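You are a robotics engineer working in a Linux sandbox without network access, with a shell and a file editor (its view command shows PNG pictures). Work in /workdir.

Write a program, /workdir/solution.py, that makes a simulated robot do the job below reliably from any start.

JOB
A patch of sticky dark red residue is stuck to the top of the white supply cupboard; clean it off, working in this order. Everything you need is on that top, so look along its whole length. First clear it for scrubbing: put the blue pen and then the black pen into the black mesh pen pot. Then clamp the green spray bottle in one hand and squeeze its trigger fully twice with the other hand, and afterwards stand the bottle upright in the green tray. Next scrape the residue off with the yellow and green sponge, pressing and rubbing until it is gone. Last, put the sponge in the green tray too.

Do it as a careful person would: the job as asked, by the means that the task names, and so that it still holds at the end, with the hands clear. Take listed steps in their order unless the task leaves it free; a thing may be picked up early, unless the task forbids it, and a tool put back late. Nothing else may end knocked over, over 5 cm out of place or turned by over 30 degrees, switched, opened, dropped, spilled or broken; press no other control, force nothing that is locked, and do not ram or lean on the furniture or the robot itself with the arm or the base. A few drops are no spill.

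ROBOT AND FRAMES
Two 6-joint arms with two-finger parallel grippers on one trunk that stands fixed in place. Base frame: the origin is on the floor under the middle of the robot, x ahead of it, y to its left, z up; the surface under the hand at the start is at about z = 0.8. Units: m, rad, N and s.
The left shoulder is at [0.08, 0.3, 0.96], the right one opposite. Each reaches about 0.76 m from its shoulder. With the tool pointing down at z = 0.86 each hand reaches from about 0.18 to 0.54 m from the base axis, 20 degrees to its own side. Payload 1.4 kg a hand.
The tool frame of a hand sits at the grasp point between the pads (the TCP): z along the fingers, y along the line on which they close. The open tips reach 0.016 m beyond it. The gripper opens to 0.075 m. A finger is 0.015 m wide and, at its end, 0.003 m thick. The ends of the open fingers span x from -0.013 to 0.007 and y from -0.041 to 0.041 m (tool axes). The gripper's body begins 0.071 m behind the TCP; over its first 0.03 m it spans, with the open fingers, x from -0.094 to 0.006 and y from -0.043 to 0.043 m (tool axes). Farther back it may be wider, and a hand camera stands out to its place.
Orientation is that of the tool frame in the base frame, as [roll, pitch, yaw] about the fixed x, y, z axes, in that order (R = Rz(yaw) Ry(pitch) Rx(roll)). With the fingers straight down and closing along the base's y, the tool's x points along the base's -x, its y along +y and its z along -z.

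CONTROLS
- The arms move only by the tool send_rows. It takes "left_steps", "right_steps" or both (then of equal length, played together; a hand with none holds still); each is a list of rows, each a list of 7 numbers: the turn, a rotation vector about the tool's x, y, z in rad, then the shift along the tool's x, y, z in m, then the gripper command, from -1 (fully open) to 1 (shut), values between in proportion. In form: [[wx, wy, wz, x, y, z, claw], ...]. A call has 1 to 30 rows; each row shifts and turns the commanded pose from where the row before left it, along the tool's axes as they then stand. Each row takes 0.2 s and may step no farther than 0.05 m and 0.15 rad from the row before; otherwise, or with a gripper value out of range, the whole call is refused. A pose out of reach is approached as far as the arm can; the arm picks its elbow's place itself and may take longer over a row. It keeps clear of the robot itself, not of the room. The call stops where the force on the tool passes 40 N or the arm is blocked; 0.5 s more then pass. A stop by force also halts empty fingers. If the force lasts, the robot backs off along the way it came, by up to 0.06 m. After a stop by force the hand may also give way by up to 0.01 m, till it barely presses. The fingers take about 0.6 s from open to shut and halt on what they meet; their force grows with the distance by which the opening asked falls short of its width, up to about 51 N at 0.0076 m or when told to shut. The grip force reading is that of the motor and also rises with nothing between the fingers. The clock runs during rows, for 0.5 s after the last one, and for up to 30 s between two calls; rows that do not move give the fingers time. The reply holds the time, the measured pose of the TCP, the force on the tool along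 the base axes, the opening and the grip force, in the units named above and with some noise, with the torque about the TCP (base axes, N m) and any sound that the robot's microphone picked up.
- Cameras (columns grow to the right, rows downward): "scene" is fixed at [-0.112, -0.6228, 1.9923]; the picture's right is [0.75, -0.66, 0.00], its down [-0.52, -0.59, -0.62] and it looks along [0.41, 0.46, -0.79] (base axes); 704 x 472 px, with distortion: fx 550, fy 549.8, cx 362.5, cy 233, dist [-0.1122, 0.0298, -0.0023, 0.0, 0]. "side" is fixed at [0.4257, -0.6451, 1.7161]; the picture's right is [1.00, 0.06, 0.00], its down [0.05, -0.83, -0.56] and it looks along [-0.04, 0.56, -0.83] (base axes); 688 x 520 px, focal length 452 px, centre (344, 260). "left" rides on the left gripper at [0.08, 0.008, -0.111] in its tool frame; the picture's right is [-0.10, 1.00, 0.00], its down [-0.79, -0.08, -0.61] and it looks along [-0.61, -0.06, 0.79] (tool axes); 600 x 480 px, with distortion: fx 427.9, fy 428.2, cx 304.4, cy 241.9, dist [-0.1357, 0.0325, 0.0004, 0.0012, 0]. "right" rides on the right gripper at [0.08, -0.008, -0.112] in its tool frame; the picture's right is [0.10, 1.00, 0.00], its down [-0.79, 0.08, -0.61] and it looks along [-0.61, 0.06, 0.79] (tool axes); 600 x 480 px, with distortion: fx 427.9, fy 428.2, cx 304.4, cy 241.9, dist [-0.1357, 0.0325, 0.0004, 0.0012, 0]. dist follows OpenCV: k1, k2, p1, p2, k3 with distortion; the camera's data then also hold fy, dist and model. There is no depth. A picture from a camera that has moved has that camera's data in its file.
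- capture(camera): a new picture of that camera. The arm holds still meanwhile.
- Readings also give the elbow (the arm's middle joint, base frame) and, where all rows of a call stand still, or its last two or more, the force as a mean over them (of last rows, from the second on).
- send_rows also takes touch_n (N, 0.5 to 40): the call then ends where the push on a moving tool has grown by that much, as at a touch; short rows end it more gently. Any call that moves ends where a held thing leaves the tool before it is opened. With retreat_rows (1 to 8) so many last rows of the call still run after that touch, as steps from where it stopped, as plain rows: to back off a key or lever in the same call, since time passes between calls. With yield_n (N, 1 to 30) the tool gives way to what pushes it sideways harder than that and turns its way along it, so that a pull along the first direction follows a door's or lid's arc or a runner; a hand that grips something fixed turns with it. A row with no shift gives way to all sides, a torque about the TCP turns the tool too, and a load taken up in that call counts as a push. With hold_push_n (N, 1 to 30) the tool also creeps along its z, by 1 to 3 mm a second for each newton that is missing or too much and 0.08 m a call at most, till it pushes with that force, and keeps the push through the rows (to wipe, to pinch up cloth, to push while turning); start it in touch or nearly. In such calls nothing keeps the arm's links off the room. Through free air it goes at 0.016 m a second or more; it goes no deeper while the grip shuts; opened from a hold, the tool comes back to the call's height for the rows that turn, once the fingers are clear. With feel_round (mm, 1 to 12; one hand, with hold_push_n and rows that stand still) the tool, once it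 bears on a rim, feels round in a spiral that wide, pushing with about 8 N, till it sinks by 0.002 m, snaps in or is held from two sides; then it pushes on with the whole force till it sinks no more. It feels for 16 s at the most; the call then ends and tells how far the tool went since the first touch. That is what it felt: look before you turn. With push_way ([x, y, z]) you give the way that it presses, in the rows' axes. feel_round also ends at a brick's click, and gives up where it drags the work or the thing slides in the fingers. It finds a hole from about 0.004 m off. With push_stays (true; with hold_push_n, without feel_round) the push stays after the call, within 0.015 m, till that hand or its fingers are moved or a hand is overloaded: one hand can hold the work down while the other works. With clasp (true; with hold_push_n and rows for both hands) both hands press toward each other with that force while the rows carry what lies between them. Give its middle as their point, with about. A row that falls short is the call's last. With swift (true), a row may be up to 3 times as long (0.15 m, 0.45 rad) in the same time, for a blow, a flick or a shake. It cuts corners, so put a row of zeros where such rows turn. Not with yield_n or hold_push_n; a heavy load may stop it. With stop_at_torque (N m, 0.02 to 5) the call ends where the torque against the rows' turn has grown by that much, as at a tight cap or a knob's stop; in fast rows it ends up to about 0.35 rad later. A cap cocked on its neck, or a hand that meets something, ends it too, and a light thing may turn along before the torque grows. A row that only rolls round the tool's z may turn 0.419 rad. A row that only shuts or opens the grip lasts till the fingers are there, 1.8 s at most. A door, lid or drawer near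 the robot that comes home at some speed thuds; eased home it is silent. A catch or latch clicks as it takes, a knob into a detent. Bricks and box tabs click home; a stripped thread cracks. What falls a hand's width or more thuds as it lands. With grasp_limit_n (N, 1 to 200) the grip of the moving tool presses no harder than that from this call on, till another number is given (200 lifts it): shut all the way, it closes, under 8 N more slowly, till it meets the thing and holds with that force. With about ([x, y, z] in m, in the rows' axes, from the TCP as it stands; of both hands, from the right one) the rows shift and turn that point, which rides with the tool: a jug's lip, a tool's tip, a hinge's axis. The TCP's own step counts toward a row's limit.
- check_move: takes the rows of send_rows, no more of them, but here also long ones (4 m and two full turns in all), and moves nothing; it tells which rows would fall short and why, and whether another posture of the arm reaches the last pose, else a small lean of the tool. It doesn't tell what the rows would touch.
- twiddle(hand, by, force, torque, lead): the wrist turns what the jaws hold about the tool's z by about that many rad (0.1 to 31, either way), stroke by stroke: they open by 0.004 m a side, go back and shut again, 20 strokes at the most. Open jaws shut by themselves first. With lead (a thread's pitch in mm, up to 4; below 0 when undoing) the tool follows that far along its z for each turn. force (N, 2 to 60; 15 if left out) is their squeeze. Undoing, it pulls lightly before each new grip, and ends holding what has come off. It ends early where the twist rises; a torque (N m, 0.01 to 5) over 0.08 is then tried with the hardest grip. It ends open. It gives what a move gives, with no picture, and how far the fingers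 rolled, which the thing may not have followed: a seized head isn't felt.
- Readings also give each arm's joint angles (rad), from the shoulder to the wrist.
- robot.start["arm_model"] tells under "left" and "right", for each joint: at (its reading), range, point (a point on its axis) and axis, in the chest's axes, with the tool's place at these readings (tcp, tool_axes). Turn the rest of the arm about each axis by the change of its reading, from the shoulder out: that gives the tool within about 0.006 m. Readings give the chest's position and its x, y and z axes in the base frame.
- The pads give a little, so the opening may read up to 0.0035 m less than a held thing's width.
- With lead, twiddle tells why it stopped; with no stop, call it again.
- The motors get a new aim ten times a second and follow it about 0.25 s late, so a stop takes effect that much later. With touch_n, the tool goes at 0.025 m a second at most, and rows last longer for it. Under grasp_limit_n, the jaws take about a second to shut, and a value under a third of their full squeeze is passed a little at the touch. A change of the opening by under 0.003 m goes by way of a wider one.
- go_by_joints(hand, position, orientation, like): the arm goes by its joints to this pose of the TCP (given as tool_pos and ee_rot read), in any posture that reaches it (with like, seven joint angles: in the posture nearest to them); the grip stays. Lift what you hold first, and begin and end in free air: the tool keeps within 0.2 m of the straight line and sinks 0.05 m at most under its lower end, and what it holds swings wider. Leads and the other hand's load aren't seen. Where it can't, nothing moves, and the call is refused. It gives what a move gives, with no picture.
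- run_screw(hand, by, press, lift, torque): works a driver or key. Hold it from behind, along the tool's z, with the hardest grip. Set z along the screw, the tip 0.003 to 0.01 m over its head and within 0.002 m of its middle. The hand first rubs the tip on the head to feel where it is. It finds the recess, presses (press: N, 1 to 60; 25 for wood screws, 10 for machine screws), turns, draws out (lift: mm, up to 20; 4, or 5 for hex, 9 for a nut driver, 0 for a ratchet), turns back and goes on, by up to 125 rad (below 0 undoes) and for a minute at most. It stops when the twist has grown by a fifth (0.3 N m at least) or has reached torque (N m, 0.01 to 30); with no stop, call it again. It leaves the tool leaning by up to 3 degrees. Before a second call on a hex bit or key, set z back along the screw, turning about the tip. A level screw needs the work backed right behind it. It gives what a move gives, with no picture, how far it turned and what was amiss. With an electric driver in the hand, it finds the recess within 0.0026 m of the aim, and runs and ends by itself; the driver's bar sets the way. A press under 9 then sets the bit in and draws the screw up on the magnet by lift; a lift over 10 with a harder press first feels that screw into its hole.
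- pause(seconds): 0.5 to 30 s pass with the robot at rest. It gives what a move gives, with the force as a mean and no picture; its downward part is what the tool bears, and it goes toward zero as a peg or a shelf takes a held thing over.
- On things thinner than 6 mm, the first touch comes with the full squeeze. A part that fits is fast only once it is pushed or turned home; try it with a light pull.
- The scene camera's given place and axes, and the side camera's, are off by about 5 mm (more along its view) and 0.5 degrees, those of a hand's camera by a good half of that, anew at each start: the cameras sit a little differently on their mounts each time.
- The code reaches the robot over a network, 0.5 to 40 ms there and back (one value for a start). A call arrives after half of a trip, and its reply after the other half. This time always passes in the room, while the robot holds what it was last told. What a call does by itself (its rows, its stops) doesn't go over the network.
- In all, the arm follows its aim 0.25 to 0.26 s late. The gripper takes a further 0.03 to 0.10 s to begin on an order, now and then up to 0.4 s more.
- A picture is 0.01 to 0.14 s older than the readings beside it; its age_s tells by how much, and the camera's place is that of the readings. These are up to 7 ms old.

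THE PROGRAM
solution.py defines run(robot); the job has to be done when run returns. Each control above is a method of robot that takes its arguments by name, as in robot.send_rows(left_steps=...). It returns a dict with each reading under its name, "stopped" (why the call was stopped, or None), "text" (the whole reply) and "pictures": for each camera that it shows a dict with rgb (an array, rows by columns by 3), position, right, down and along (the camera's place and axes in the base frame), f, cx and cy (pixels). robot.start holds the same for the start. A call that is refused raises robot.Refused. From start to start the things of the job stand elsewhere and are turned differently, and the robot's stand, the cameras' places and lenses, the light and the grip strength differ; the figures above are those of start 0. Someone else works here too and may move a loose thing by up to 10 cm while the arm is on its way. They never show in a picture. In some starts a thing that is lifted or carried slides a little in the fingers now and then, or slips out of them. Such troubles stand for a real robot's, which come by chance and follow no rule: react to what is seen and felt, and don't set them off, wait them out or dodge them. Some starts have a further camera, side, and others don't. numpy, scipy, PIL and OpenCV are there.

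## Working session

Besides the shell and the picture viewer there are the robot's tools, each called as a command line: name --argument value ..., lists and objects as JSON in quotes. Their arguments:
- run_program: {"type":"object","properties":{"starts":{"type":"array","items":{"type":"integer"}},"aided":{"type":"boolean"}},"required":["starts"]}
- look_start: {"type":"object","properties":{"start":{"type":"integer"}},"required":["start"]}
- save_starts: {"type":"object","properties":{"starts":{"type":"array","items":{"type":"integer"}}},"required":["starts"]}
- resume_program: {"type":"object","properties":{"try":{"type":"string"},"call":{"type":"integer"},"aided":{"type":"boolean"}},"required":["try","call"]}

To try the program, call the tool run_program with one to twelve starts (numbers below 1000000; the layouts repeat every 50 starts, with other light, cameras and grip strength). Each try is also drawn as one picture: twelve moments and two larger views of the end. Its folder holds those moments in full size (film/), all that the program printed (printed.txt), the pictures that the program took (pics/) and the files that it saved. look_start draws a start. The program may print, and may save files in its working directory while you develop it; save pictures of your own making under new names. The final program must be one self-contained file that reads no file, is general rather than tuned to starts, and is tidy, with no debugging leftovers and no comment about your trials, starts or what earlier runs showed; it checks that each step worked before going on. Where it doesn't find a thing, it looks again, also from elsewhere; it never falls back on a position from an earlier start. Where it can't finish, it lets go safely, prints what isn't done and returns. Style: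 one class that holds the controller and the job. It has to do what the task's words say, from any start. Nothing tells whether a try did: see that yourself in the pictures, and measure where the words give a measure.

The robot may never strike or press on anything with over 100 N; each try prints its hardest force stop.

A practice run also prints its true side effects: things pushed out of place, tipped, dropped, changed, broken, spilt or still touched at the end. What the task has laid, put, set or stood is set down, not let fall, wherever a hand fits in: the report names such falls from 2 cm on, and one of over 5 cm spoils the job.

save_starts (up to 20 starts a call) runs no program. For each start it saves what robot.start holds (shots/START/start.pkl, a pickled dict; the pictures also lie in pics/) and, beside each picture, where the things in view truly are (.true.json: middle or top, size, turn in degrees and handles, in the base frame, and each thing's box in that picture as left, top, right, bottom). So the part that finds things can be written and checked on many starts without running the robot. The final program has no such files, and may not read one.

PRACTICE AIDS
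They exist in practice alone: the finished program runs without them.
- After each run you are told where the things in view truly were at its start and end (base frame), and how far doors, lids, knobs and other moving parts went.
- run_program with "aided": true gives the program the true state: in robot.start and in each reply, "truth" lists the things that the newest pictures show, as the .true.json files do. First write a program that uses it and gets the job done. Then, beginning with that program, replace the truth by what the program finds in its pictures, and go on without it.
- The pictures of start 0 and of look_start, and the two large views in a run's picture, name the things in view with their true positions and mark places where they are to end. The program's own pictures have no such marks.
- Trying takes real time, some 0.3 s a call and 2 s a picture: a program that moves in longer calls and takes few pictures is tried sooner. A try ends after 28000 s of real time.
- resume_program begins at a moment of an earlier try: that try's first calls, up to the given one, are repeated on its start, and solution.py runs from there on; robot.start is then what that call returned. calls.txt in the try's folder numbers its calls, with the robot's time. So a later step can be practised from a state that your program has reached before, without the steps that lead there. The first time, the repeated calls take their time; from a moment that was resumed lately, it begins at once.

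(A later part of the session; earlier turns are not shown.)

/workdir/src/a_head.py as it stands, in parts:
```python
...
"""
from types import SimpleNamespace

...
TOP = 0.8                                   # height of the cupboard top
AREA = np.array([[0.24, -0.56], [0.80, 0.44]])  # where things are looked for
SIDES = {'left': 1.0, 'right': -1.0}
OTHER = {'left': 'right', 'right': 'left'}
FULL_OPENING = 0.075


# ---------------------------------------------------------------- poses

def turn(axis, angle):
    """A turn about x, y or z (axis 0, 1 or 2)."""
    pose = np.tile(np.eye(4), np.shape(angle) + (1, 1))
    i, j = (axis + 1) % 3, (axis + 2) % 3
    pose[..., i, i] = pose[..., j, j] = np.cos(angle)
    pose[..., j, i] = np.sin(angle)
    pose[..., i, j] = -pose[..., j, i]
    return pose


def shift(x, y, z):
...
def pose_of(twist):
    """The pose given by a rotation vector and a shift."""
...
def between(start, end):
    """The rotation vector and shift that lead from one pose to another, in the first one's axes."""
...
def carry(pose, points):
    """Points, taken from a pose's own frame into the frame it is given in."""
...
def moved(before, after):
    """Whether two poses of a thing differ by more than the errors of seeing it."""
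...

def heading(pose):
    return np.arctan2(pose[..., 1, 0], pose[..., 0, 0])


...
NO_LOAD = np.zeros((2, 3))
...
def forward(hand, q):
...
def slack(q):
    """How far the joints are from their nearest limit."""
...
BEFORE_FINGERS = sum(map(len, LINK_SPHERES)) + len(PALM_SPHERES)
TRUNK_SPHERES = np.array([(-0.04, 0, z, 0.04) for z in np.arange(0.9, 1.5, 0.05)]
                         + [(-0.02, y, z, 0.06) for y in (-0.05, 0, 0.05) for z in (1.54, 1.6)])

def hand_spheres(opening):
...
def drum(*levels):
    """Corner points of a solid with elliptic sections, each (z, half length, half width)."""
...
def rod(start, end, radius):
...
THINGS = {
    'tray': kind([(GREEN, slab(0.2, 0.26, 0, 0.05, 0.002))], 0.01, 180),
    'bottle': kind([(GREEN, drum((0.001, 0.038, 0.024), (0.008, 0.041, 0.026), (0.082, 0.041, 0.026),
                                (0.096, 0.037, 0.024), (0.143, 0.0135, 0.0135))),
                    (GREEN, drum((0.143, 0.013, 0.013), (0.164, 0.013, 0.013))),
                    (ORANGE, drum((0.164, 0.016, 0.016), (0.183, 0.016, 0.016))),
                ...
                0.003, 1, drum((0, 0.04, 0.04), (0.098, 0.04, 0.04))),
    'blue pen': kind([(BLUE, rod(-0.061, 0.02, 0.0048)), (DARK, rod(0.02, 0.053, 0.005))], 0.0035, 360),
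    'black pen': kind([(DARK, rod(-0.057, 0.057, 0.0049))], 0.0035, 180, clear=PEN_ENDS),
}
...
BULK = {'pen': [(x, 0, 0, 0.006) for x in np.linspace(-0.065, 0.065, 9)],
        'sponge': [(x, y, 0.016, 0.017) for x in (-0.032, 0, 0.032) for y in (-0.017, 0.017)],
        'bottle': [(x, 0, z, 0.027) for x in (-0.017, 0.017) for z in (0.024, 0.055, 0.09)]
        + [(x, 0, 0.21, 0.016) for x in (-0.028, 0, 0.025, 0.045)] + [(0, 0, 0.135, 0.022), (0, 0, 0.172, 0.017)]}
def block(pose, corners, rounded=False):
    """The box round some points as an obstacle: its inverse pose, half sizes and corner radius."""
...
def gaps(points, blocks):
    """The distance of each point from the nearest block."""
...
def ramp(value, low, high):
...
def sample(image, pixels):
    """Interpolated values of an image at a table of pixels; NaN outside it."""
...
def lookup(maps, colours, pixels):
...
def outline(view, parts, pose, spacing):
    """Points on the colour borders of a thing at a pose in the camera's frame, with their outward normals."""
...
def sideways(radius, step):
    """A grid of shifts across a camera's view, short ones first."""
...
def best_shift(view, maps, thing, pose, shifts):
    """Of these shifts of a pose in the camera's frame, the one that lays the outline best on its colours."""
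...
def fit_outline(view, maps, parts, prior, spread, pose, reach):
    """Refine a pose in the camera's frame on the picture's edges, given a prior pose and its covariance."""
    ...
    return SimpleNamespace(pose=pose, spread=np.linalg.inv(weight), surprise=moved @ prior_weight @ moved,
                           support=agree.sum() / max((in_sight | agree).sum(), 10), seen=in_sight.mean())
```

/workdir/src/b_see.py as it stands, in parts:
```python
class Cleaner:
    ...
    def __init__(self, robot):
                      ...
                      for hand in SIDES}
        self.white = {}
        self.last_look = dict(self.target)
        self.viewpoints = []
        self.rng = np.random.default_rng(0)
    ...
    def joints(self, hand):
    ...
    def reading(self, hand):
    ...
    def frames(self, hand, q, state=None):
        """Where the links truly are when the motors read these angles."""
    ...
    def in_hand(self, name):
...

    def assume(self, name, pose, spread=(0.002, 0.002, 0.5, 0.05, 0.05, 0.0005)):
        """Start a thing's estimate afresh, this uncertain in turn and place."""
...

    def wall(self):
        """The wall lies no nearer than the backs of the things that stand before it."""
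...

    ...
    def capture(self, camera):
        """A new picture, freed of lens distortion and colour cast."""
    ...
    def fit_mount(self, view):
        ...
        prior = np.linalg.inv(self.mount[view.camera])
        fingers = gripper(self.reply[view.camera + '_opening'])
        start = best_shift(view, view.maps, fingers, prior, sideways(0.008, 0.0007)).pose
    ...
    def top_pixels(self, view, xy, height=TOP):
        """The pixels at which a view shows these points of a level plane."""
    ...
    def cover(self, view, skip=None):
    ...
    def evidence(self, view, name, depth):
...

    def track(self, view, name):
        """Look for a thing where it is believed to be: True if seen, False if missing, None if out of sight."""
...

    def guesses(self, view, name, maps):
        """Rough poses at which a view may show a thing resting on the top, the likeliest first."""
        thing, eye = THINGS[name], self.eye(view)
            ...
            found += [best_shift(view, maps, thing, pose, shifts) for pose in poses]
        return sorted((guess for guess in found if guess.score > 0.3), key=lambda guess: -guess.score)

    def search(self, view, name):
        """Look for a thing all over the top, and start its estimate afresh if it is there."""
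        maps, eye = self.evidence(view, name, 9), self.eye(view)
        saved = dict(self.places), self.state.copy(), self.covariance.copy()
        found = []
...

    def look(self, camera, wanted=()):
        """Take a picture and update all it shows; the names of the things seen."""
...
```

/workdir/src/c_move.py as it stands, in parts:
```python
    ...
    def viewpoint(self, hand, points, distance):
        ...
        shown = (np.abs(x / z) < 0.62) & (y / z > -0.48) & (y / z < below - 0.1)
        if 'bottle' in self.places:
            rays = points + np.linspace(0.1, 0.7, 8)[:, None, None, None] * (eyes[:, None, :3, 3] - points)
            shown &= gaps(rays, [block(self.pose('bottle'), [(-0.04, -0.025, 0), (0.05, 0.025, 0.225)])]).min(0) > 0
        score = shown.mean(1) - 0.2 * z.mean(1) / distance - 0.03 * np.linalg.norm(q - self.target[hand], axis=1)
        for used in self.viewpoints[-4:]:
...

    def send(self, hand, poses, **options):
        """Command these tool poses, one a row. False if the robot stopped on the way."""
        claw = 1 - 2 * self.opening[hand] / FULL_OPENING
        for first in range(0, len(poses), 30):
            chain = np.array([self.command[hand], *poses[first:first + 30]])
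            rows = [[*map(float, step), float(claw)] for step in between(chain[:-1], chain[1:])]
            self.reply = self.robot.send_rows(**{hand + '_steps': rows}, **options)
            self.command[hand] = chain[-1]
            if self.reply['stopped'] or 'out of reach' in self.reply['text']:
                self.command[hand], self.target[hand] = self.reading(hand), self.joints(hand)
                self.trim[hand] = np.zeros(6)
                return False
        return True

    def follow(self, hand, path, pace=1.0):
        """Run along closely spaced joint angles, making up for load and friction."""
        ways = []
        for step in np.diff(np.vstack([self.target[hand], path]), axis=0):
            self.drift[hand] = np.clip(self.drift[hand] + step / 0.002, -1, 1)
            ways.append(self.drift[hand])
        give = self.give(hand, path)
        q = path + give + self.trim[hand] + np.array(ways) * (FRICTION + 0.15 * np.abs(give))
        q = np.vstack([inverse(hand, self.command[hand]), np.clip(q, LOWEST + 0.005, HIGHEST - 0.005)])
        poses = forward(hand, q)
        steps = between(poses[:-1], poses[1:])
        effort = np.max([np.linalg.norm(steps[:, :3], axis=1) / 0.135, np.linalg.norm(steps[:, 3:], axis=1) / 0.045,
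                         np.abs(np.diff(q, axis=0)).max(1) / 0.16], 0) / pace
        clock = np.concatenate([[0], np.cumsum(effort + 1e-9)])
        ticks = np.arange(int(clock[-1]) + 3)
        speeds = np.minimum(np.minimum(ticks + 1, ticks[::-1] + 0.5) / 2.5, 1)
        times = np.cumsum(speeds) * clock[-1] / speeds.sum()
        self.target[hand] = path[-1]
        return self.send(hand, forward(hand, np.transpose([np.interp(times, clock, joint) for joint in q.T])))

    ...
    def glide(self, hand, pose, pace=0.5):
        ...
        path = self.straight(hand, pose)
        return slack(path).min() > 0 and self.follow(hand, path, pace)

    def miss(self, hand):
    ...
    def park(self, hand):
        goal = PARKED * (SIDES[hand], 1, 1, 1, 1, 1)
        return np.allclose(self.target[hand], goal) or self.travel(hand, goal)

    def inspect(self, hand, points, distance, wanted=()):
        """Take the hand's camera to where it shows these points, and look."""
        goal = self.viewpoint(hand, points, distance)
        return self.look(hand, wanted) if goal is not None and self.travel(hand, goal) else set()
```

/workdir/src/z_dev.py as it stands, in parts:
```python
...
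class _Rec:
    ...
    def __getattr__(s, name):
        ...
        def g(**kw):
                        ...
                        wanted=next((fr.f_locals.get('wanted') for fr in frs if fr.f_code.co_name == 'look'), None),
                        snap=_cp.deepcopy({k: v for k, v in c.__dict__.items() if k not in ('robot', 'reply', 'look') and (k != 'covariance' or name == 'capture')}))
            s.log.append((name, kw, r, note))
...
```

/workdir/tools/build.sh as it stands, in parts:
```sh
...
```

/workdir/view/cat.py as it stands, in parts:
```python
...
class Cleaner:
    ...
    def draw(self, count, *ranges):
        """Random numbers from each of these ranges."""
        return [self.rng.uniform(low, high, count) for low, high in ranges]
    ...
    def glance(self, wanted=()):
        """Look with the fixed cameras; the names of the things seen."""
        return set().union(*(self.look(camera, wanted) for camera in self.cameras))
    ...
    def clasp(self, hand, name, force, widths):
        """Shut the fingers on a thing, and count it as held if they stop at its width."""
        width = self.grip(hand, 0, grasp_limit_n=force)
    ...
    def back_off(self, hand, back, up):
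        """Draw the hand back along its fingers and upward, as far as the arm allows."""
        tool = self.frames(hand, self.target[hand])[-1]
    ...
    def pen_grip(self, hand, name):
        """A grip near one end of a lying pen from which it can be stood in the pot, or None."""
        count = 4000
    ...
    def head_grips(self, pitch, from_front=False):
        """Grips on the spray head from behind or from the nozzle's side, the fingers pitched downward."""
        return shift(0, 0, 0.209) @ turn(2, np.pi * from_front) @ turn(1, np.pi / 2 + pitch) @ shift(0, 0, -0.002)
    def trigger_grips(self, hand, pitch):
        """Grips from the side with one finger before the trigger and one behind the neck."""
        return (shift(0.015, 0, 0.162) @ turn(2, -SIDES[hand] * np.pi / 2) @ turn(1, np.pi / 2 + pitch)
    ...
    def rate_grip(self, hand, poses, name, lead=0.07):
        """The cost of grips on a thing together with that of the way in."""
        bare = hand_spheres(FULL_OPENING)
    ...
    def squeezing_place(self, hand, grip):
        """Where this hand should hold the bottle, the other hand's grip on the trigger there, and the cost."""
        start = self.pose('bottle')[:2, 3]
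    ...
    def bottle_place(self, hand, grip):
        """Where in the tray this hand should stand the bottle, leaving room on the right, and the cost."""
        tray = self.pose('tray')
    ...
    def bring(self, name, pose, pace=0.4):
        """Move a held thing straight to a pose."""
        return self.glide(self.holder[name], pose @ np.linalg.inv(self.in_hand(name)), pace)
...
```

View /workdir/view/a.png

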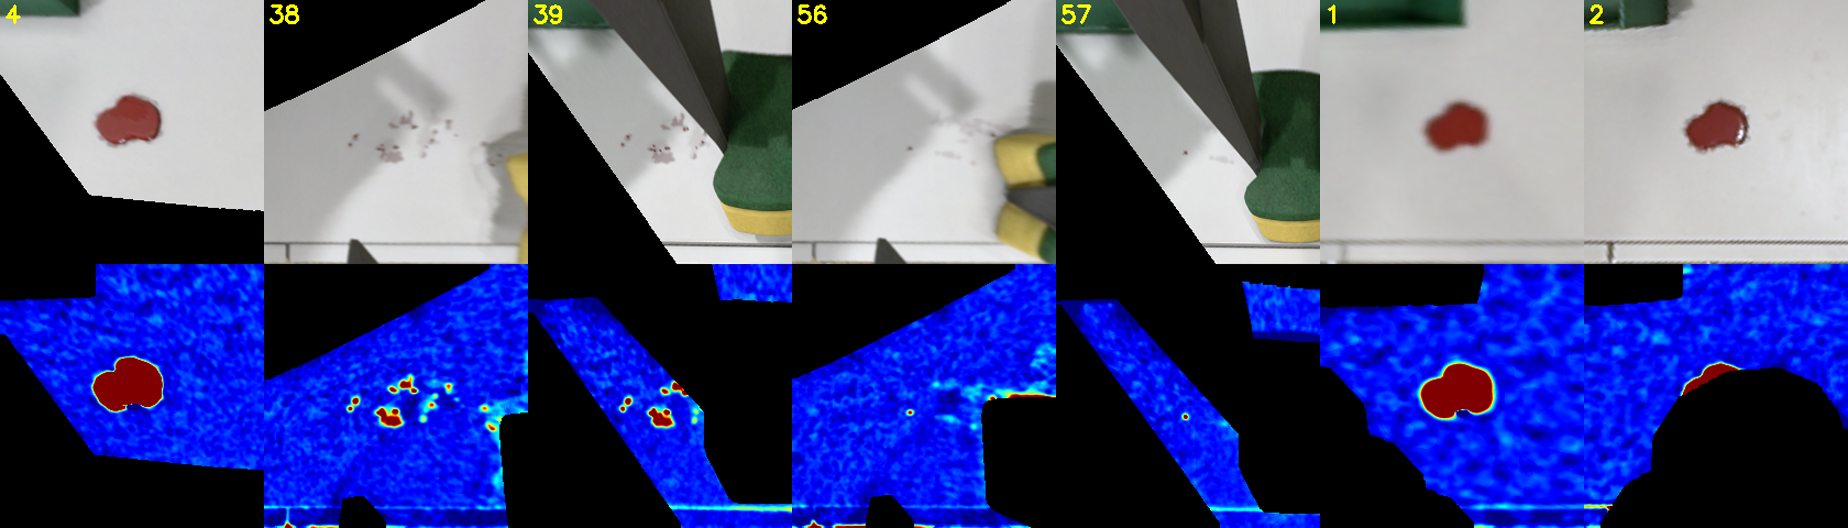

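```bash
cd /workdir; python3 - <<'E'
p='/workdir/src/a_head.py';s=open(p).read()
s=s.replace("""TRUNK_SPHERES = np.array([(-0.04, 0, z, 0.04) for z in np.arange(0.9, 1.5, 0.05)]
                         + [(-0.02, y, z, 0.06) for y in (-0.05, 0, 0.05) for z in (1.54, 1.6)])""","""TRUNK_SPHERES = np.array([(-0.04, 0, z, 0.04) for z in np.arange(0.9, 1.5, 0.05)])""")
s=s.replace('''FULL_OPENING = 0.075
''','''FULL_OPENING = 0.075
TRIES = 6                                   # attempts at each step of the job

# Uncertainties of a pose: three of its turn (rad) and three of its place (m).
ANYWHERE = (0.002, 0.002, 0.5, 0.05, 0.05, 0.0005)
NUDGED = (0.002, 0.002, 0.15, 0.015, 0.015, 0.0005)
GRIPPED = (0.03, 0.05, 0.03, 0.004, 0.002, 0.004)
SLIPPED = (0.03, 0.2, 0.03, 0.012, 0.002, 0.012)
LEANING = (0.1, 0.1, 0.1, 0.006, 0.006, 0.004)


def require(condition, trouble):
    if not condition:
        raise RuntimeError(trouble)
''')
s=s.replace('''def heading(pose):''','''def resting(pose, height):
    """A pose set level at this height."""
    return shift(*pose[:2, 3], height) @ turn(2, heading(pose))


def pointing(origins, directions):
    """Poses whose x axes lie along these directions."""
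    x, y, z = np.moveaxis(directions, -1, 0)
    return shift(*np.moveaxis(origins, -1, 0)) @ turn(2, np.arctan2(y, x)) @ turn(1, np.arctan2(-z, np.hypot(x, y)))


def heading(pose):''')
s=s.replace("seen=in_sight.mean())","seen=in_sight.mean(),\n                           count=in_sight.sum())")
open(p,'w').write(s)

p='/workdir/src/b_see.py';s=open(p).read()
s=s.replace("spread=(0.002, 0.002, 0.5, 0.05, 0.05, 0.0005)","spread=ANYWHERE")
s=s.replace("""        self.white = {}
""","""        self.white = {}
        self.potted, self.squeezes, self.residue = set(), 0, None
""")
a=s.index("    def track(self");b=s.index("    def guesses")
s=s[:a]+'''    def refit(self, view, name, maps):
        """The best fit of a thing within the uncertainty of its estimate, or None."""
        thing = THINGS[name]
        prior, spread, _ = self.expect(view, name)
        radius = np.clip(3 * np.sqrt(np.linalg.eigvalsh(spread[3:, 3:])[-1]), 0.01, 0.07)
        guess = best_shift(view, maps, thing, prior, sideways(radius, 0.7 * thing.grain))
        fits = [fit_outline(view, maps, thing.parts, prior, spread, pose, 2 * guess.grain)
                for pose in (prior, guess.pose)]
        fits = [fit for fit in fits if fit and fit.count >= 15 and fit.seen > 0.15 and fit.surprise < 30]
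        return max(fits, key=lambda fit: fit.support - fit.surprise / 200, default=None)

    def track(self, view, name):
        """Look for a thing at and near its estimate: True if seen, False if missing, None if out of sight."""
        pose = np.linalg.inv(self.eye(view)) @ self.pose(name)
        maps = self.evidence(view, name, np.linalg.norm(carry(pose, THINGS[name].parts[0][1]).mean(0)))
        rim = outline(view, THINGS[name].parts, pose, 3)
        in_sight = ~np.isnan(lookup(maps, rim.colours, rim.pixels))
        if in_sight.sum() < max(15, 0.15 * rim.count):
            return None
        fit = self.refit(view, name, maps)
        support = fit.support if fit else 0
        if support < 0.8 and name not in self.potted:
            saved, held = self.memory(), name in self.holder
            self.assume(name, self.in_hand(name) if held else self.pose(name), SLIPPED if held else NUDGED)
            loose = self.refit(view, name, maps)
            if loose and loose.support > max(support + 0.2, 0.7) and loose.seen > 0.35:
                fit, support = loose, loose.support
            else:
                self.places, self.state, self.covariance = saved
        if support > 0.55:
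            self.absorb(view, name, fit)
            return True
        return False if in_sight.mean() > 0.5 else None

'''+s[b:]
s=s.replace("saved = dict(self.places), self.state.copy(), self.covariance.copy()","saved = self.memory()")
s=s.replace('''    def wall(self):''','''    def memory(self):
        return dict(self.places), self.state.copy(), self.covariance.copy()

    def wall(self):''')
a=s.index("    def look(self")
s=s[:a]+'''    def search_pot(self, view, name):
        """Look for a pen that leans in the pot, and start its estimate afresh if it is there."""
        thing, eye = THINGS[name], self.eye(view)
        maps = self.evidence(view, name, 0.05)
        ring = drum((0, 1, 1))
        feet = np.vstack([0.03 * ring[::2], 0.015 * ring[::4], [(0, 0, 0)]])[:, None] + (0, 0, 0.004)
        ways = 0.032 * ring + (0, 0, 0.098) - feet
        ways /= np.linalg.norm(ways, axis=-1, keepdims=True)
        middles = self.pose('pot')[:3, 3] + feet + 0.066 * ways
        poses = pointing(middles, ways * np.sign(self.pose(name)[2, 0])).reshape(-1, 4, 4)
        guesses = [best_shift(view, maps, thing, pose, np.zeros((1, 3))) for pose in np.linalg.inv(eye) @ poses]
        return self.adopt(view, name, maps, guesses, LEANING, 0.45)

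    def look(self, camera, wanted=()):
        """Take a picture and update all it shows; the names of the things seen."""
        self.view = view = self.capture(camera)
        names = [name for name in THINGS if name not in self.potted and (name != 'sponge' or name not in self.holder)]
        found = {name: self.track(view, name) for name in names if name in self.places}
        for name in names:
            if name not in self.holder and (found.get(name, False) is False or (name in wanted and not found[name])):
                found[name] = self.search(view, name)
        return {name for name in found if found[name]}

    def redness(self, grid, step):
        """How much redder than its surroundings the last view shows the top at each point; NaN where hidden."""
        pixels = self.top_pixels(self.view, grid)
        rgb, depths = sample(self.view.rgb, pixels), sample(self.cover(self.view)[0], pixels)
        margin = np.ones((int(0.012 / step) | 1,) * 2)
        shown = cv2.erode(((depths > 50) & ~np.isnan(rgb[..., 0])).astype(np.uint8), margin) > 0
        logs = np.log(cv2.GaussianBlur(np.nan_to_num(rgb), (0, 0), 1.2) + 0.04)
        tints = []
        for tint in (logs[..., 0] - logs[..., 1], logs[..., 1] - logs[..., 2]):
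            tint = np.where(shown, tint, np.median(tint[shown]) if shown.any() else 0)
            tints.append(tint - (cv2.medianBlur(np.clip(500 * tint + 128, 0, 255).astype(np.uint8), 51) - 127.5) / 500)
        return np.where(shown, tints[0] - np.maximum(tints[1], 0), np.nan)
'''
a=s.index("    def search(self");b=s.index("    def search_pot")
s=s[:a]+'''    def adopt(self, view, name, maps, guesses, spread, least):
        """Fit the best of these guesses, and start the thing's estimate afresh if one has enough support."""
        saved, eye, found = self.memory(), self.eye(view), []
        for guess in sorted(guesses, key=lambda guess: -guess.score)[:5]:
            self.assume(name, eye @ guess.pose, spread)
            prior, covariance, _ = self.expect(view, name)
            fit = fit_outline(view, maps, THINGS[name].parts, prior, covariance, prior, 3 * guess.grain)
            if fit and fit.seen > 0.55 and fit.support > least and fit.surprise < 25:
                found.append((guess.score + fit.support, eye @ guess.pose, fit))
        self.places, self.state, self.covariance = saved
        if found:
            _, pose, fit = max(found, key=lambda entry: entry[0])
            self.assume(name, pose, spread)
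            self.absorb(view, name, fit)
        return bool(found)

    def search(self, view, name):
        """Look for a thing all over the top."""
        maps = self.evidence(view, name, 9)
        return self.adopt(view, name, maps, self.guesses(view, name, maps), ANYWHERE, 0.68)

'''+s[b:]
s=s.replace("return sorted((guess for guess in found if guess.score > 0.3), key=lambda guess: -guess.score)","return [guess for guess in found if guess.score > 0.3]").replace("resting on the top, the likeliest first.","resting on the top.")
s=s.replace("self.potted, self.squeezes","self.view = None\n        self.potted, self.squeezes")
open(p,'w').write(s)

p='/workdir/src/c_move.py';s=open(p).read()
a=s.index("    def send(self");b=s.index("    def follow")
s=s[:a]+'''    def send(self, hand, poses, **options):
        """Command these tool poses, one a row."""
        claw = 1 - 2 * self.opening[hand] / FULL_OPENING
        for first in range(0, len(poses), 30):
            chain = np.array([self.command[hand], *poses[first:first + 30]])
            rows = [[*map(float, step), float(claw)] for step in between(chain[:-1], chain[1:])]
            self.reply = self.robot.send_rows(**{hand + '_steps': rows}, **options)
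            self.command[hand] = chain[-1]
            stopped, short = self.reply['stopped'], 'out of reach' in self.reply['text']
            if stopped or short:
                self.command[hand], self.target[hand] = self.reading(hand), self.joints(hand)
                self.trim[hand] = np.zeros(6)
            if short and not stopped:  # the robot's own aim is then unknown, so it is given a new one
                self.reply = self.robot.go_by_joints(hand=hand, position=self.reply[hand + '_tool_pos'],
                                                     orientation=self.reply[hand + '_ee_rot'],
                                                     like=self.reply[hand + '_joint angles'])
            self.check_grips()
            require(not short, 'the arm fell short')
            require(not stopped or 'left the tool' in stopped, f'the arm was stopped: {stopped}')

    def check_grips(self):
        """Notice a thing that has slipped out of the fingers."""
        for name, hand in list(self.holder.items()):
            pressed = self.reply[hand + '_opening'] > self.opening[hand] + 0.004
            if not (self.reply[hand + '_grasp_force'] > 1.5 if name == 'sponge' else pressed):
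                self.forget_grip(name, resting(self.pose(name), TOP + 0.005 * ('pen' in name)), ANYWHERE)
                raise RuntimeError(f'the {name} slipped out of the fingers')

    def forget_grip(self, name, pose, spread):
        self.load[self.holder.pop(name)] = NO_LOAD
        self.assume(name, pose, spread)

'''+s[b:]
s=s.replace("        return self.send(hand, forward(hand, np.transpose(","        self.send(hand, forward(hand, np.transpose(")
s=s.replace("""        self.trim[hand] = np.zeros(6)
        if corners is None:
            return False
        return all(self.follow(hand, np.linspace(self.target[hand], corner, 60)[1:], pace) for corner in corners)
""","""        require(corners, f'no free way for the {hand} arm')
        self.trim[hand] = np.zeros(6)
        for corner in corners:
            self.follow(hand, np.linspace(self.target[hand], corner, 60)[1:], pace)
""")
s=s.replace("""        return slack(path).min() > 0 and self.follow(hand, path, pace)
""","""        require(slack(path).min() > -0.01, f"out of the {hand} arm's reach")
        self.follow(hand, path, pace)
""")
s=s.replace("""        return np.allclose(self.target[hand], goal) or self.travel(hand, goal)
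""","""        if self.empty(hand) and not np.allclose(self.target[hand], goal):
            self.travel(hand, goal)
""")
a=s.index("    def inspect")
s=s[:a]+'''    def inspect(self, hand, points, distance, wanted=()):
        """Take the hand's camera to where it shows these points, and look."""
        self.park(OTHER[hand])
        goal = self.viewpoint(hand, points, distance)
        if goal is not None and self.route(hand, goal):
            self.travel(hand, goal)
        return self.look(hand, wanted)
'''
s=s.replace("""        if 'bottle' in self.places:
            rays = points + np.linspace(0.1, 0.7, 8)[:, None, None, None] * (eyes[:, None, :3, 3] - points)
            shown &= gaps(rays, [block(self.pose('bottle'), [(-0.04, -0.025, 0), (0.05, 0.025, 0.225)])]).min(0) > 0
""","""        rays = points + np.linspace(0.2, 0.8, 7)[:, None, None, None] * (eyes[:, None, :3, 3] - points)
        screens = [block(self.tool(OTHER[hand]), [(-0.09, -0.05, -0.25), (0.03, 0.05, 0.02)])]
        screens += [block(self.pose(name), np.vstack([part[1] for part in THINGS[name].cover]))
                    for name in ('bottle', 'tray', 'pot') if name in self.places]
        shown &= gaps(rays, [screen for screen in screens if gaps(points.mean(0)[None], [screen])[0] > 0]).min(0) > 0
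""")
open(p,'w').write(s)
E
cat > src/d_job.py <<'E'

    # ------------------------------------------------------------ finding, taking and leaving things

    def draw(self, count, *ranges):
        """Random numbers from each of these ranges."""
        return [self.rng.uniform(low, high, count) for low, high in ranges]

    def empty(self, hand):
        return hand not in self.holder.values()

    def glance(self, wanted=()):
        """Look with the fixed cameras; the names of the things seen."""
        return set().union(*(self.look(camera, wanted) for camera in self.cameras))

    def tour(self, spots=(), wanted=()):
        """Look with the hands at these spots (x, y, size), then all along the top; yields what each look sees."""
        for x, y, size in [*spots, *((0.52, y, 0.18) for y in (0.0, 0.25, -0.35, -0.1, 0.3, 0.1, -0.3, -0.15))]:
            hand = max(filter(self.empty, SIDES), key=lambda hand: SIDES[hand] * (y + 0.12))
            points = (x, y, TOP) + size * np.mgrid[-1:1:7j, -0.8:0.8:5j, 0:1].reshape(3, -1).T
            yield self.inspect(hand, points, 0.3 + size, wanted)

    def find(self, name):
        """Look until a hand's camera has seen a thing, first where it was last seen."""
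        spots = [(*self.pose(name)[:2, 3], size) for size in (0.08, 0.14)] if name in self.places else []
        require(any(name in seen for seen in self.tour(spots, [name])), f'the {name} is not to be found')

    def rate_grip(self, hand, poses, name, opening=FULL_OPENING):
        """The cost of grips on a thing together with that of the way in."""
        bare = hand_spheres(opening)
        return sum(self.rate(hand, poses @ shift(0, 0, -back), (name, 'arm', 'top'), bare) for back in (0, 0.07))

    def reach_for(self, hand, name, grip, opening=FULL_OPENING):
        """Bring the open fingers round a thing, looking on the way to see that it is still there."""
        planned = self.pose(name)

        def check():
            require(name in self.look(hand, [name]) and not moved(planned, self.pose(name)), f'the {name} has moved')

        self.park(OTHER[hand])
        self.grip(hand, opening)
        self.travel(hand, self.aim(hand, planned @ grip @ shift(0, 0, -0.07)))
        check()
        self.glide(hand, self.pose(name) @ grip @ shift(0, 0, -0.036))
        check()
        self.glide(hand, self.pose(name) @ grip @ shift(0, 0, -0.031), 0.3)
        self.settle(hand)
        self.glide(hand, self.pose(name) @ grip, 0.3)
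        check()

    def clasp(self, hand, name, widths, force=200, opening=0):
        """Shut the fingers on a thing, and count it as held if they stop at its width."""
        width = self.grip(hand, opening, grasp_limit_n=force)
        require(widths[0] < width < widths[1], f'the fingers missed the {name}')
        grip = np.linalg.inv(self.tool(hand)) @ self.pose(name)
        grip = turn(2, np.arctan(-grip[1, 0] / grip[0, 0])) @ grip
        grip[1, 3] *= name == 'bottle'
        self.holder[name] = hand
        self.assume(name, grip, GRIPPED)
        self.check_grips()

    def bring(self, name, pose, pace=0.4):
        """Move a held thing straight to a pose."""
        self.glide(self.holder[name], pose @ np.linalg.inv(self.in_hand(name)), pace)

    def carry_to(self, name, pose):
        """Move a held thing to a pose round all obstacles."""
        hand = self.holder[name]
        self.travel(hand, self.aim(hand, pose @ np.linalg.inv(self.in_hand(name))), 0.8)

    def set_down(self, name, pose):
        """Lower a held thing onto a spot until it no longer follows the hand down, let go and draw back."""
        hand = self.holder[name]
        self.bring(name, shift(0, 0, 0.003) @ pose, 0.25)
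        self.load[hand], self.trim[hand] = NO_LOAD, np.zeros(6)
        for depth in np.arange(0.004, 0.035, 0.005):
            self.bring(name, shift(0, 0, -depth) @ pose, 0.25)
            if self.pose(name)[2, 3] > pose[2, 3] - depth + 0.005:
                break
        self.follow(hand, self.joints(hand)[None])
        self.forget_grip(name, resting(self.pose(name), pose[2, 3]), NUDGED)
        self.grip(hand, FULL_OPENING)
        self.back_off(hand, 0.07, 0.02)

    def back_off(self, hand, back, up):
        """Draw the hand back along its fingers and upward, as far as the arm allows."""
        tool = self.frames(hand, self.target[hand])[-1]
        for far, high in ((1, 1), (1, 0.5), (0.6, 1), (1, 0), (0.6, 0.5), (0.3, 0.3)):
            pose = shift(0, 0, up * high) @ tool @ shift(0, 0, -back * far)
            if slack(self.straight(hand, pose))[5:].min() > 0.02:
                return self.glide(hand, pose)

    # ------------------------------------------------------------ the pens

    def pen_spots(self, count):
        """Poses of a pen that stands in the pot, x pointing down and z toward the robot, with their costs."""
        pot = self.pose('pot')[:3, 3]
        swing, lean, sway, aside = self.draw(count, (-0.9, 0.9), (-0.1, 0.42), (-0.12, 0.12), (-0.023, 0.023))
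        poses = (shift(*pot) @ turn(2, np.arctan2(pot[1] - 0.3, pot[0] - 0.06) + swing) @ shift(0, aside, 0.055)
                 @ turn(0, sway) @ turn(1, np.pi / 2 + lean) @ turn(0, np.pi) @ shift(-0.027, 0, 0))
        line = carry(poses, np.linspace((-0.02, 0, 0), (0.072, 0, 0), 12))
        room = 0.032 - np.linalg.norm(line[..., :2] - pot[:2], axis=-1).max(1)
        for name in self.potted:
            room = np.minimum(room, gaps(line, [block(self.pose(name), rod(-0.07, 0.07, 0.001))]).min(1) - 0.009)
        return poses, 2 * np.abs(lean - 0.15) + 2 * np.abs(sway) + 0.3 * np.abs(swing) + 200 * np.maximum(0.02 - room, 0)

    def pen_grip(self, hand, name):
        """A grip near one end of a lying pen from which it can be stood in the pot, or None."""
        end, tilt, roll, along = self.draw(4000, (-1, 1), (-0.3, 0.45), (-0.35, 0.35), (0.038, 0.044))
        grips = (turn(2, np.pi * (end < 0)) @ shift(-along, 0, -0.005) @ turn(0, np.pi + roll) @ turn(1, tilt)
                 @ shift(0, 0, -0.016))
        cost = self.rate_grip(hand, self.pose(name) @ grips, name, 0.04) + 4 * np.abs(roll) + np.abs(tilt - 0.2)
        spots, spot_costs = self.pen_spots(300)
        options = []
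        for k in np.argsort(cost)[:200:5]:
            if np.isfinite(cost[k]):
                held = shift(-along[k], 0, 0) @ turn(0, np.pi) @ turn(1, tilt[k]) @ shift(0, 0, -0.011)
                options.append((cost[k] + np.min(spot_costs + self.rate(hand, spots @ held, (*THINGS, 'arm'))), k))
        best, k = min(options, default=(np.inf, 0))
        note('pen grip', best, tilt[k], roll[k])
        return grips[k] if np.isfinite(best) else None

    def pen_ends(self, name):
        """The turn from a held pen's own frame to one with x toward its longer end and z toward the palm."""
        pen = self.in_hand(name)
        axis = pen[:3, 0] * np.sign(pen[:3, 0] @ pen[:3, 3])
        side = np.cross(axis, (0, 0, 1))
        side /= np.linalg.norm(side)
        change = np.eye(4)
        change[:3, :3] = np.array([axis, side, np.cross(axis, side)]) @ pen[:3, :3]
        return change

    def lift_pen(self, hand, name):
        self.find(name)
        grip = self.pen_grip(hand, name)
        require(grip is not None, f'no grip on the {name}')
        self.reach_for(hand, name, grip, 0.04)
        self.clasp(hand, name, (0.005, 0.014), 25)
        self.back_off(hand, 0.01, 0.035)
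        self.look(hand)

    def stow_pen(self, name):
        hand = 'left'
        if name in self.holder:
            self.find('pot')
            self.park(OTHER[hand])
        else:
            self.lift_pen(hand, name)
        spots, cost = self.pen_spots(3000)
        grip = self.pen_ends(name) @ np.linalg.inv(self.in_hand(name))
        cost += self.rate(hand, spots @ grip, tool=hand_spheres(0.025)) + self.rate(hand, spots @ shift(-0.115, 0, 0) @ grip)
        require(np.isfinite(cost.min()), 'the pot is out of reach')
        note(name, 'spot', cost.min())
        pot, spot = self.pose('pot'), spots[cost.argmin()]

        def over_pot(height):
            return shift(*(self.pose('pot') - pot)[:3, 3]) @ spot @ shift(-height, 0, 0) @ self.pen_ends(name)

        self.carry_to(name, over_pot(0.115))
        self.look(hand)
        self.glance(['pot'])
        require(np.linalg.norm((self.pose('pot') - pot)[:3, 3]) < 0.02, 'the pot has moved')
        self.bring(name, over_pot(0.1))
        self.settle(hand)
        self.bring(name, over_pot(0), 0.3)
        if 'pot' not in self.look(hand) and 'pot' not in self.glance():
            self.bring(name, over_pot(0.115))
            raise RuntimeError('the pot is not round the pen')
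        self.forget_grip(name, self.pose(name), LEANING)
        self.potted.add(name)
        self.grip(hand, 0.025)
        self.back_off(hand, 0.05, 0.05)
        self.check_pen(name)

    def check_pen(self, name):
        """See that a pen stands in the pot; if it lies on the top instead, it is to be fetched again."""
        points = self.pose('pot')[:3, 3] + 0.04 * np.mgrid[-1:2, -1:2, 0:4].reshape(3, -1).T
        for _ in range(3):
            self.inspect('left', points, 0.28)
            if self.search_pot(self.view, name):
                return
        note('pen not seen in pot')
        self.potted.remove(name)
        require(not any(self.search(self.view, name) for _ in self.tour()), f'the {name} missed the pot')
        self.potted.add(name)

    # ------------------------------------------------------------ the bottle

    def head_grips(self, pitch, from_front=False):
        """Grips on the spray head from behind or from the nozzle's side, the fingers pitched downward."""
        return shift(0, 0, 0.207) @ turn(2, np.pi * from_front) @ turn(1, np.pi / 2 + pitch) @ shift(0, 0, -0.002)

    def trigger_grips(self, hand, pitch):
        """Grips from the side with one finger before the trigger and one behind the neck."""
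        return (shift(0.015, 0, 0.162) @ turn(2, -SIDES[hand] * np.pi / 2) @ turn(1, np.pi / 2 + pitch)
                @ shift(0, 0, -0.006))

    def rate_carrying(self, hand, name, poses, grip):
        """The cost of holding a thing at these poses."""
        balls = np.array(BULK[name])
        room = (gaps(carry(poses, balls[:, :3]), self.obstacles([name])) - balls[:, 3]).min(-1)
        return (self.rate(hand, poses @ grip, (name, 'arm', 'top'), hand_spheres(0.045))
                + np.where(room > 0.003, 2 * ramp(room, 0.025, 0), np.inf))

    def best_way(self, hand, grip, start, ends, cost):
        """The number of the cheapest of these poses to which the bottle can be carried straight, and its cost."""
        for k in np.argsort(cost)[:60:3]:
            way = start @ grip @ pose_of(np.linspace(0.2, 1, 12)[:, None] * between(start @ grip, ends[k] @ grip))
            if np.isfinite(cost[k] + self.rate_carrying(hand, 'bottle', way @ np.linalg.inv(grip), grip).max()):
                return k, cost[k]
        return 0, np.inf

    def raised_bottle(self):
        """The bottle's pose when it is lifted just clear of the top, or of the tray if it is over that."""
        return resting(self.pose('bottle'), TOP + (0.075 if self.in_tray('bottle', 0.04) else 0.025))

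    def squeezing_place(self, hand, grip):
        """Where this hand should hold the bottle, the other hand's grip on the trigger there, and the cost."""
        start = self.raised_bottle()
        x, y, yaw, pitch = self.draw(1200, (0.39, 0.52), (-0.12, 0.12), (0.3, 1.2), (-0.35, 0))
        poses = shift(x, y, start[2, 3]) @ turn(2, -SIDES[hand] * yaw)
        grips = self.trigger_grips(OTHER[hand], pitch)
        cost = self.rate_carrying(hand, 'bottle', poses, grip) + self.rate_grip(OTHER[hand], poses @ grips, 'bottle')
        cost += 2 * np.hypot(x - start[0, 3], y - start[1, 3]) + 2 * np.abs(pitch + 0.2)
        k, least = self.best_way(hand, grip, start, poses, cost)
        return poses[k], grips[k], least

    def bottle_place(self, hand, grip):
        """Where in the tray this hand should stand the bottle, leaving room on the right, and the cost."""
        tray = self.pose('tray')
        x, y, yaw = self.draw(1200, (-0.06, 0.06), (-0.09, 0.09), (-0.4, 1.2))
        x, y, _ = carry(tray, np.c_[x, y, 0 * x]).T
        poses = shift(x, y, TOP + 0.003) @ turn(2, -SIDES[hand] * yaw)
        cost = self.rate_grip(hand, poses @ grip, 'bottle') + 0.2 * np.abs(yaw - 0.4)
        cost += sum(self.rate_carrying(hand, 'bottle', shift(0, 0, up) @ poses, grip) for up in (0.005, 0.072))
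        cost += 12 * np.maximum(tray[1, 3] + 0.06 - y, 0)
        return poses[cost.argmin()], cost.min()

    def bottle_grip(self):
        """The cheapest hand and grip from behind with which the rest can be done with the bottle, and the cost."""
        options = []
        for hand in SIDES:
            for pitch in (0.2, 0.35, 0.5):
                grip = self.head_grips(pitch)
                cost = self.rate_grip(hand, (self.pose('bottle') @ grip)[None], 'bottle')[0] + abs(pitch - 0.5)
                cost += self.rate_carrying(hand, 'bottle', self.raised_bottle()[None], grip)[0]
                if np.isfinite(cost):
                    cost += self.bottle_place(hand, grip)[1]
                    cost += self.squeezing_place(hand, grip)[2] if self.squeezes < 2 else 0
                options.append((hand, grip, cost))
        note('bottle grips', np.array([o[2] for o in options]))
        return min(options, key=lambda option: option[2])

    def turn_bottle(self):
        """Take the bottle as it can be reached, and stand it down with its nozzle more away from the robot."""
        start, options = self.raised_bottle(), []
        for hand in SIDES:
            for grip in (self.head_grips(pitch, front) for pitch in (0.3, 0.55, 0.8) for front in (False, True)):
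                cost = self.rate_grip(hand, (self.pose('bottle') @ grip)[None], 'bottle')[0]
                if np.isfinite(cost):
                    x, y, yaw = self.draw(600, (0.41, 0.48), (-0.08, 0.08), (-np.pi, np.pi))
                    poses = shift(x, y, start[2, 3]) @ turn(2, yaw)
                    cost += (self.rate_carrying(hand, 'bottle', shift(0, 0, TOP + 0.01 - start[2, 3]) @ poses, grip)
                             + self.rate_grip(hand, shift(0, 0, TOP - start[2, 3]) @ poses @ grip, 'bottle')
                             + 3 * np.abs(yaw + 0.7).clip(0.3).clip(None, np.abs(yaw - 0.7).clip(0.3) + 0.1))
                    k, least = self.best_way(hand, grip, start, poses, cost)
                    options.append((hand, grip, poses[k], least))
        hand, grip, pose, cost = min(options, key=lambda option: option[3], default=(None, None, None, np.inf))
        require(np.isfinite(cost), 'no grip on the bottle')
        note('turn bottle', hand, heading(start), heading(pose), cost)
        self.lift_bottle(hand, grip)
        self.bring('bottle', pose)
        self.stand_bottle(resting(pose, TOP))

    def lift_bottle(self, hand, grip):
        self.reach_for(hand, 'bottle', grip)
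        raised = self.raised_bottle()
        self.clasp(hand, 'bottle', (0.02, 0.03))
        self.load[hand] = (0, 0, 6.0), carry(self.in_hand('bottle'), [(0, 0, 0.07)])[0]
        self.bring('bottle', raised, 0.3)
        self.look(hand)

    def take_bottle(self):
        """Get the bottle into one hand with its nozzle pointing away; that hand and its grip."""
        for _ in range(3):
            if 'bottle' in self.holder:
                return self.holder['bottle'], np.linalg.inv(self.in_hand('bottle'))
            self.find('bottle')
            hand, grip, cost = self.bottle_grip()
            if cost < 4:
                self.lift_bottle(hand, grip)
            else:
                self.turn_bottle()
        raise RuntimeError('no grip on the bottle')

    def stand_bottle(self, pose):
        hand = self.holder['bottle']
        self.bring('bottle', shift(0, 0, 0.015) @ pose, 0.3)
        self.look(hand)
        self.glance()
        self.set_down('bottle', pose)

    def squeeze(self):
        hand, grip = self.take_bottle()
        other = OTHER[hand]
        pose, pinch, cost = self.squeezing_place(hand, grip)
        require(np.isfinite(cost), 'no room to squeeze the trigger')
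        self.bring('bottle', pose)
        self.settle(hand, 0.005)
        self.look(hand)
        self.reach_for(other, 'bottle', pinch)
        while self.squeezes < 2:
            width = self.grip(other, 0, grasp_limit_n=200)
            clicked = 'click' in self.reply['text']
            self.grip(other, FULL_OPENING)
            note('squeeze', width, clicked)
            require(clicked or 0.047 < width < 0.0545, 'the trigger was not squeezed fully')
            self.squeezes += 1
        self.back_off(other, 0.07, 0)
        self.park(other)

    def in_tray(self, name, margin=0.0):
        """Whether a thing's middle is within the tray's walls, or this much beyond them."""
        place = carry(np.linalg.inv(self.pose('tray')), self.pose(name)[None, :3, 3])[0]
        return (np.abs(place[:2]) < np.array([0.094, 0.124]) + margin).all()

    def check_tray(self):
        if 'tray' not in self.glance(['tray']):
            self.find('tray')

    def stow_bottle(self):
        hand, grip = self.take_bottle()
        self.look(hand)
        self.check_tray()
        self.park(OTHER[hand])
        spot, cost = self.bottle_place(hand, grip)
        require(np.isfinite(cost), 'the tray is out of reach')
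        note('bottle spot', spot[:3, 3], cost)
        tray = self.pose('tray')
        self.bring('bottle', resting(self.pose('bottle'), TOP + 0.075))
        self.bring('bottle', shift(0, 0, 0.072) @ spot)
        self.glance()
        require(not moved(tray, self.pose('tray')), 'the tray has moved')
        self.stand_bottle(spot)
        self.find('bottle')
        require(self.in_tray('bottle'), 'the bottle is not in the tray')

    # ------------------------------------------------------------ the sponge

    def take_sponge(self, hand):
        if 'sponge' in self.holder:
            return
        self.find('sponge')
        flipped, tilt = self.draw(300, (-1, 1), (0, 0.55))
        grips = (turn(2, np.pi * (flipped < 0)) @ shift(0, 0, 0.009) @ turn(0, np.pi) @ turn(1, -tilt)
                 @ shift(0.003, 0, -0.016))
        cost = self.rate_grip(hand, self.pose('sponge') @ grips, 'sponge') + 3 * np.abs(tilt - 0.3)
        require(np.isfinite(cost.min()), 'no grip on the sponge')
        self.reach_for(hand, 'sponge', grips[cost.argmin()])
        self.clasp(hand, 'sponge', (0.03, 0.066), 200, 0.042)
        self.back_off(hand, 0, 0.04)

    def sponge_poses(self, x, y, z, yaw, tilt=0):
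        """Poses of the held sponge with the hand's camera toward the robot when the yaw is zero."""
        return shift(x, y, z) @ turn(2, yaw) @ turn(1, -tilt) @ turn(2, np.pi * (self.in_hand('sponge')[0, 0] > 0))

    def find_residue(self):
        grid = np.mgrid[AREA[0, 0]:self.wall():0.002, AREA[0, 1]:AREA[1, 1]:0.002].T
        fixed = (self.look(camera) for camera in self.cameras)
        for _ in chain(fixed, self.tour()):
            redness = self.redness(grid, 0.002)
            count, labels, stats, _ = cv2.connectedComponentsWithStats((redness > 0.4).astype(np.uint8))
            if count > 1 and stats[1:, 4].max() > 100:
                return grid[labels == 1 + stats[1:, 4].argmax()].mean(0)
        raise RuntimeError('the residue is not to be found')

    def marks(self, hand):
        """The points round the residue's place at which this hand's camera still sees red."""
        grid = self.residue + np.mgrid[-0.085:0.085:0.001, -0.115:0.115:0.001].T
        wanted = np.linalg.norm((grid - self.residue) / (0.07, 0.09), axis=-1) < 1
        unseen, red = wanted.copy(), np.zeros(wanted.shape, bool)
        for _ in range(4):
            points = grid[unseen][::unseen.sum() // 40 + 1]
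            self.inspect(hand, np.c_[points, np.full(len(points), TOP)], 0.3)
            redness = self.redness(grid, 0.001)
            shown = ~np.isnan(redness)
            if shown.any():
                red |= redness > max(0.025, 7 * np.median(np.abs(redness[shown] - np.median(redness[shown]))))
            unseen &= ~shown
            note('marks', red.sum(), float(np.nanmax(redness)) if shown.any() else 0, unseen.sum() / wanted.sum())
            if unseen.sum() < 0.03 * wanted.sum():
                break
        self.park(hand)
        require(unseen.sum() < 0.25 * wanted.sum(), 'the scrubbed place cannot be seen')
        return grid[red]

    def rub(self, hand, centre, strokes):
        """Press the sponge on the top round a point and rub it from side to side by these amounts."""
        grip, reach = np.linalg.inv(self.in_hand('sponge')), max(strokes)
        x, y, yaw = self.draw(800, (-0.03, 0.01), (-0.01, 0.01), (-0.5, 0.5))
        poses = self.sponge_poses(centre[0] + x, centre[1] + y, TOP, yaw)
        cost = 40 * np.hypot(x, y) + 0.5 * np.abs(yaw)
        cost += sum(self.rate_carrying(hand, 'sponge', poses @ shift(0, side * reach, 0), grip) for side in (-1, 1))
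        require(np.isfinite(cost.min()), 'the residue is out of reach')
        pose, point, drag = poses[cost.argmin()], self.in_hand('sponge')[:3, 3], 0.8 * PRESS
        self.carry_to('sponge', shift(0, 0, 0.03) @ pose)
        self.bring('sponge', pose, 0.3)
        self.load[hand] = (0, 0, -PRESS), point
        self.bring('sponge', pose)
        for number, stroke in enumerate(strokes):
            side = (-1) ** number
            goal, way = pose @ shift(0, side * stroke, 0), side * pose[:3, 1]
            self.load[hand] = drag * way - (0, 0, PRESS), point
            self.bring('sponge', goal, 0.5)
            behind = way @ (goal - self.pose('sponge'))[:3, 3]
            drag = np.clip(drag + 100 * behind, 0, 2 * PRESS)
        self.load[hand] = NO_LOAD
        self.bring('sponge', resting(self.pose('sponge'), TOP))
        self.back_off(hand, 0, 0.035)

    def scrub(self):
        hand = 'right'
        if self.residue is None:
            self.residue = self.find_residue()
        self.take_sponge(hand)
        centre = self.residue
        for _ in range(8):
            self.rub(hand, centre, [0.008] * 8 + [0.02] * 6 + [0.035] * 6)
            self.carry_to('sponge', self.sponge_poses(self.residue[0] - 0.02, self.residue[1] - 0.19, TOP + 0.04, 0))
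            marks = self.marks(OTHER[hand])
            if len(marks) < 4:
                return
            some = marks[::len(marks) // 200 + 1]
            near = np.linalg.norm((some[:, None] - some) / (0.035, 0.025), axis=-1) < 1
            centre = some[near[near.sum(1).argmax()]].mean(0)
        raise RuntimeError('some residue stays')

    def stow_sponge(self):
        hand = 'right'
        self.take_sponge(hand)
        self.check_tray()
        self.park(OTHER[hand])
        tray, grip = self.pose('tray'), np.linalg.inv(self.in_hand('sponge'))
        x, y, yaw, tilt = self.draw(4000, (-0.06, 0.06), (-0.09, 0.09), (-0.8, 1.2), (0, 0.5))
        x, y, _ = carry(tray, np.c_[x, y, 0 * x]).T
        poses = self.sponge_poses(x, y, TOP + 0.003 + 0.04 * np.sin(tilt), yaw, tilt)
        cost = 3 * tilt + self.rate_grip(hand, poses @ grip, 'sponge')
        cost += sum(self.rate_carrying(hand, 'sponge', shift(0, 0, up) @ poses, grip) for up in (0, 0.07))
        require(np.isfinite(cost.min()), 'no room for the sponge in the tray')
        spot = poses[cost.argmin()]
        note('sponge spot', spot[:3, 3], tilt[cost.argmin()], cost.min())
        self.carry_to('sponge', shift(0, 0, 0.07) @ spot)
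        self.glance()
        require(not moved(tray, self.pose('tray')), 'the tray has moved')
        self.set_down('sponge', spot)
        self.find('sponge')
        require(self.in_tray('sponge'), 'the sponge is not in the tray')

    # ------------------------------------------------------------ the job

    def get_ready(self):
        """Raise the hands out of the cameras' way and find the things that stand up from the top."""
        for hand in SIDES:
            if self.tool(hand)[2, 3] < TOP + 0.15:
                self.back_off(hand, 0, 0.09)
                self.follow(hand, np.linspace(self.target[hand], [self.target[hand][0], 0, 1.5, 1.2, 0, 0], 30))
            self.park(hand)
        self.glance()
        for name in ('bottle', 'tray', 'pot'):
            if name not in self.places:
                self.find(name)

    def recover(self):
        """After a setback, take the hands out of contact."""
        for hand in SIDES:
            if self.empty(hand):
                self.grip(hand, max(self.opening[hand], min(self.reply[hand + '_opening'] + 0.03, FULL_OPENING)))
                if self.clearance(hand, self.joints(hand)) < 0.02:
                    self.back_off(hand, 0.07, 0.01)
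            elif self.holder.get('sponge') == hand and self.pose('sponge')[2, 3] < TOP + 0.02:
                self.load[hand] = NO_LOAD
                self.back_off(hand, 0, 0.04)

    def attempt(self, *steps):
        """Do these steps; whether that went without a setback."""
        try:
            for step in steps:
                step()
        except (RuntimeError, self.robot.Refused) as trouble:
            print('setback:', trouble)
            note('SETBACK', trouble)
            return False
        return True

    def work(self):
        steps = [('finding the things', self.get_ready),
                 ('the blue pen into the pot', lambda: self.stow_pen('blue pen')),
                 ('the black pen into the pot', lambda: self.stow_pen('black pen')),
                 ('two squeezes of the trigger', self.squeeze),
                 ('the bottle into the tray', self.stow_bottle),
                 ('scrubbing off the residue', self.scrub),
                 ('the sponge into the tray', self.stow_sponge)]
        failures = 0
        while steps and failures < TRIES:
            if self.attempt(steps[0][1]):
                steps, failures = steps[1:], 0
            else:
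                failures += 1
                self.attempt(self.recover)
        for hand in SIDES:
            self.attempt(lambda: self.park(hand))
        print('not done: ' + '; '.join(title for title, _ in steps) if steps else 'all done')
E
sed -i 's/^from types import SimpleNamespace/from itertools import chain\nfrom types import SimpleNamespace/; s/^TRIES = 6 .*/&\nPRESS = 6.0                                 # N with which the sponge is pressed on/' src/a_head.py
sed -i "s/if k not in ('robot', 'reply', 'look')/if k not in ('robot', 'reply', 'look', 'view')/" src/z_dev.py
cat > tools/x_all.py <<'E'
def _main(c):
    c.work()
    c.glance()
E
tools/build.sh tools/x_all.py
```

```text
(no output)
```

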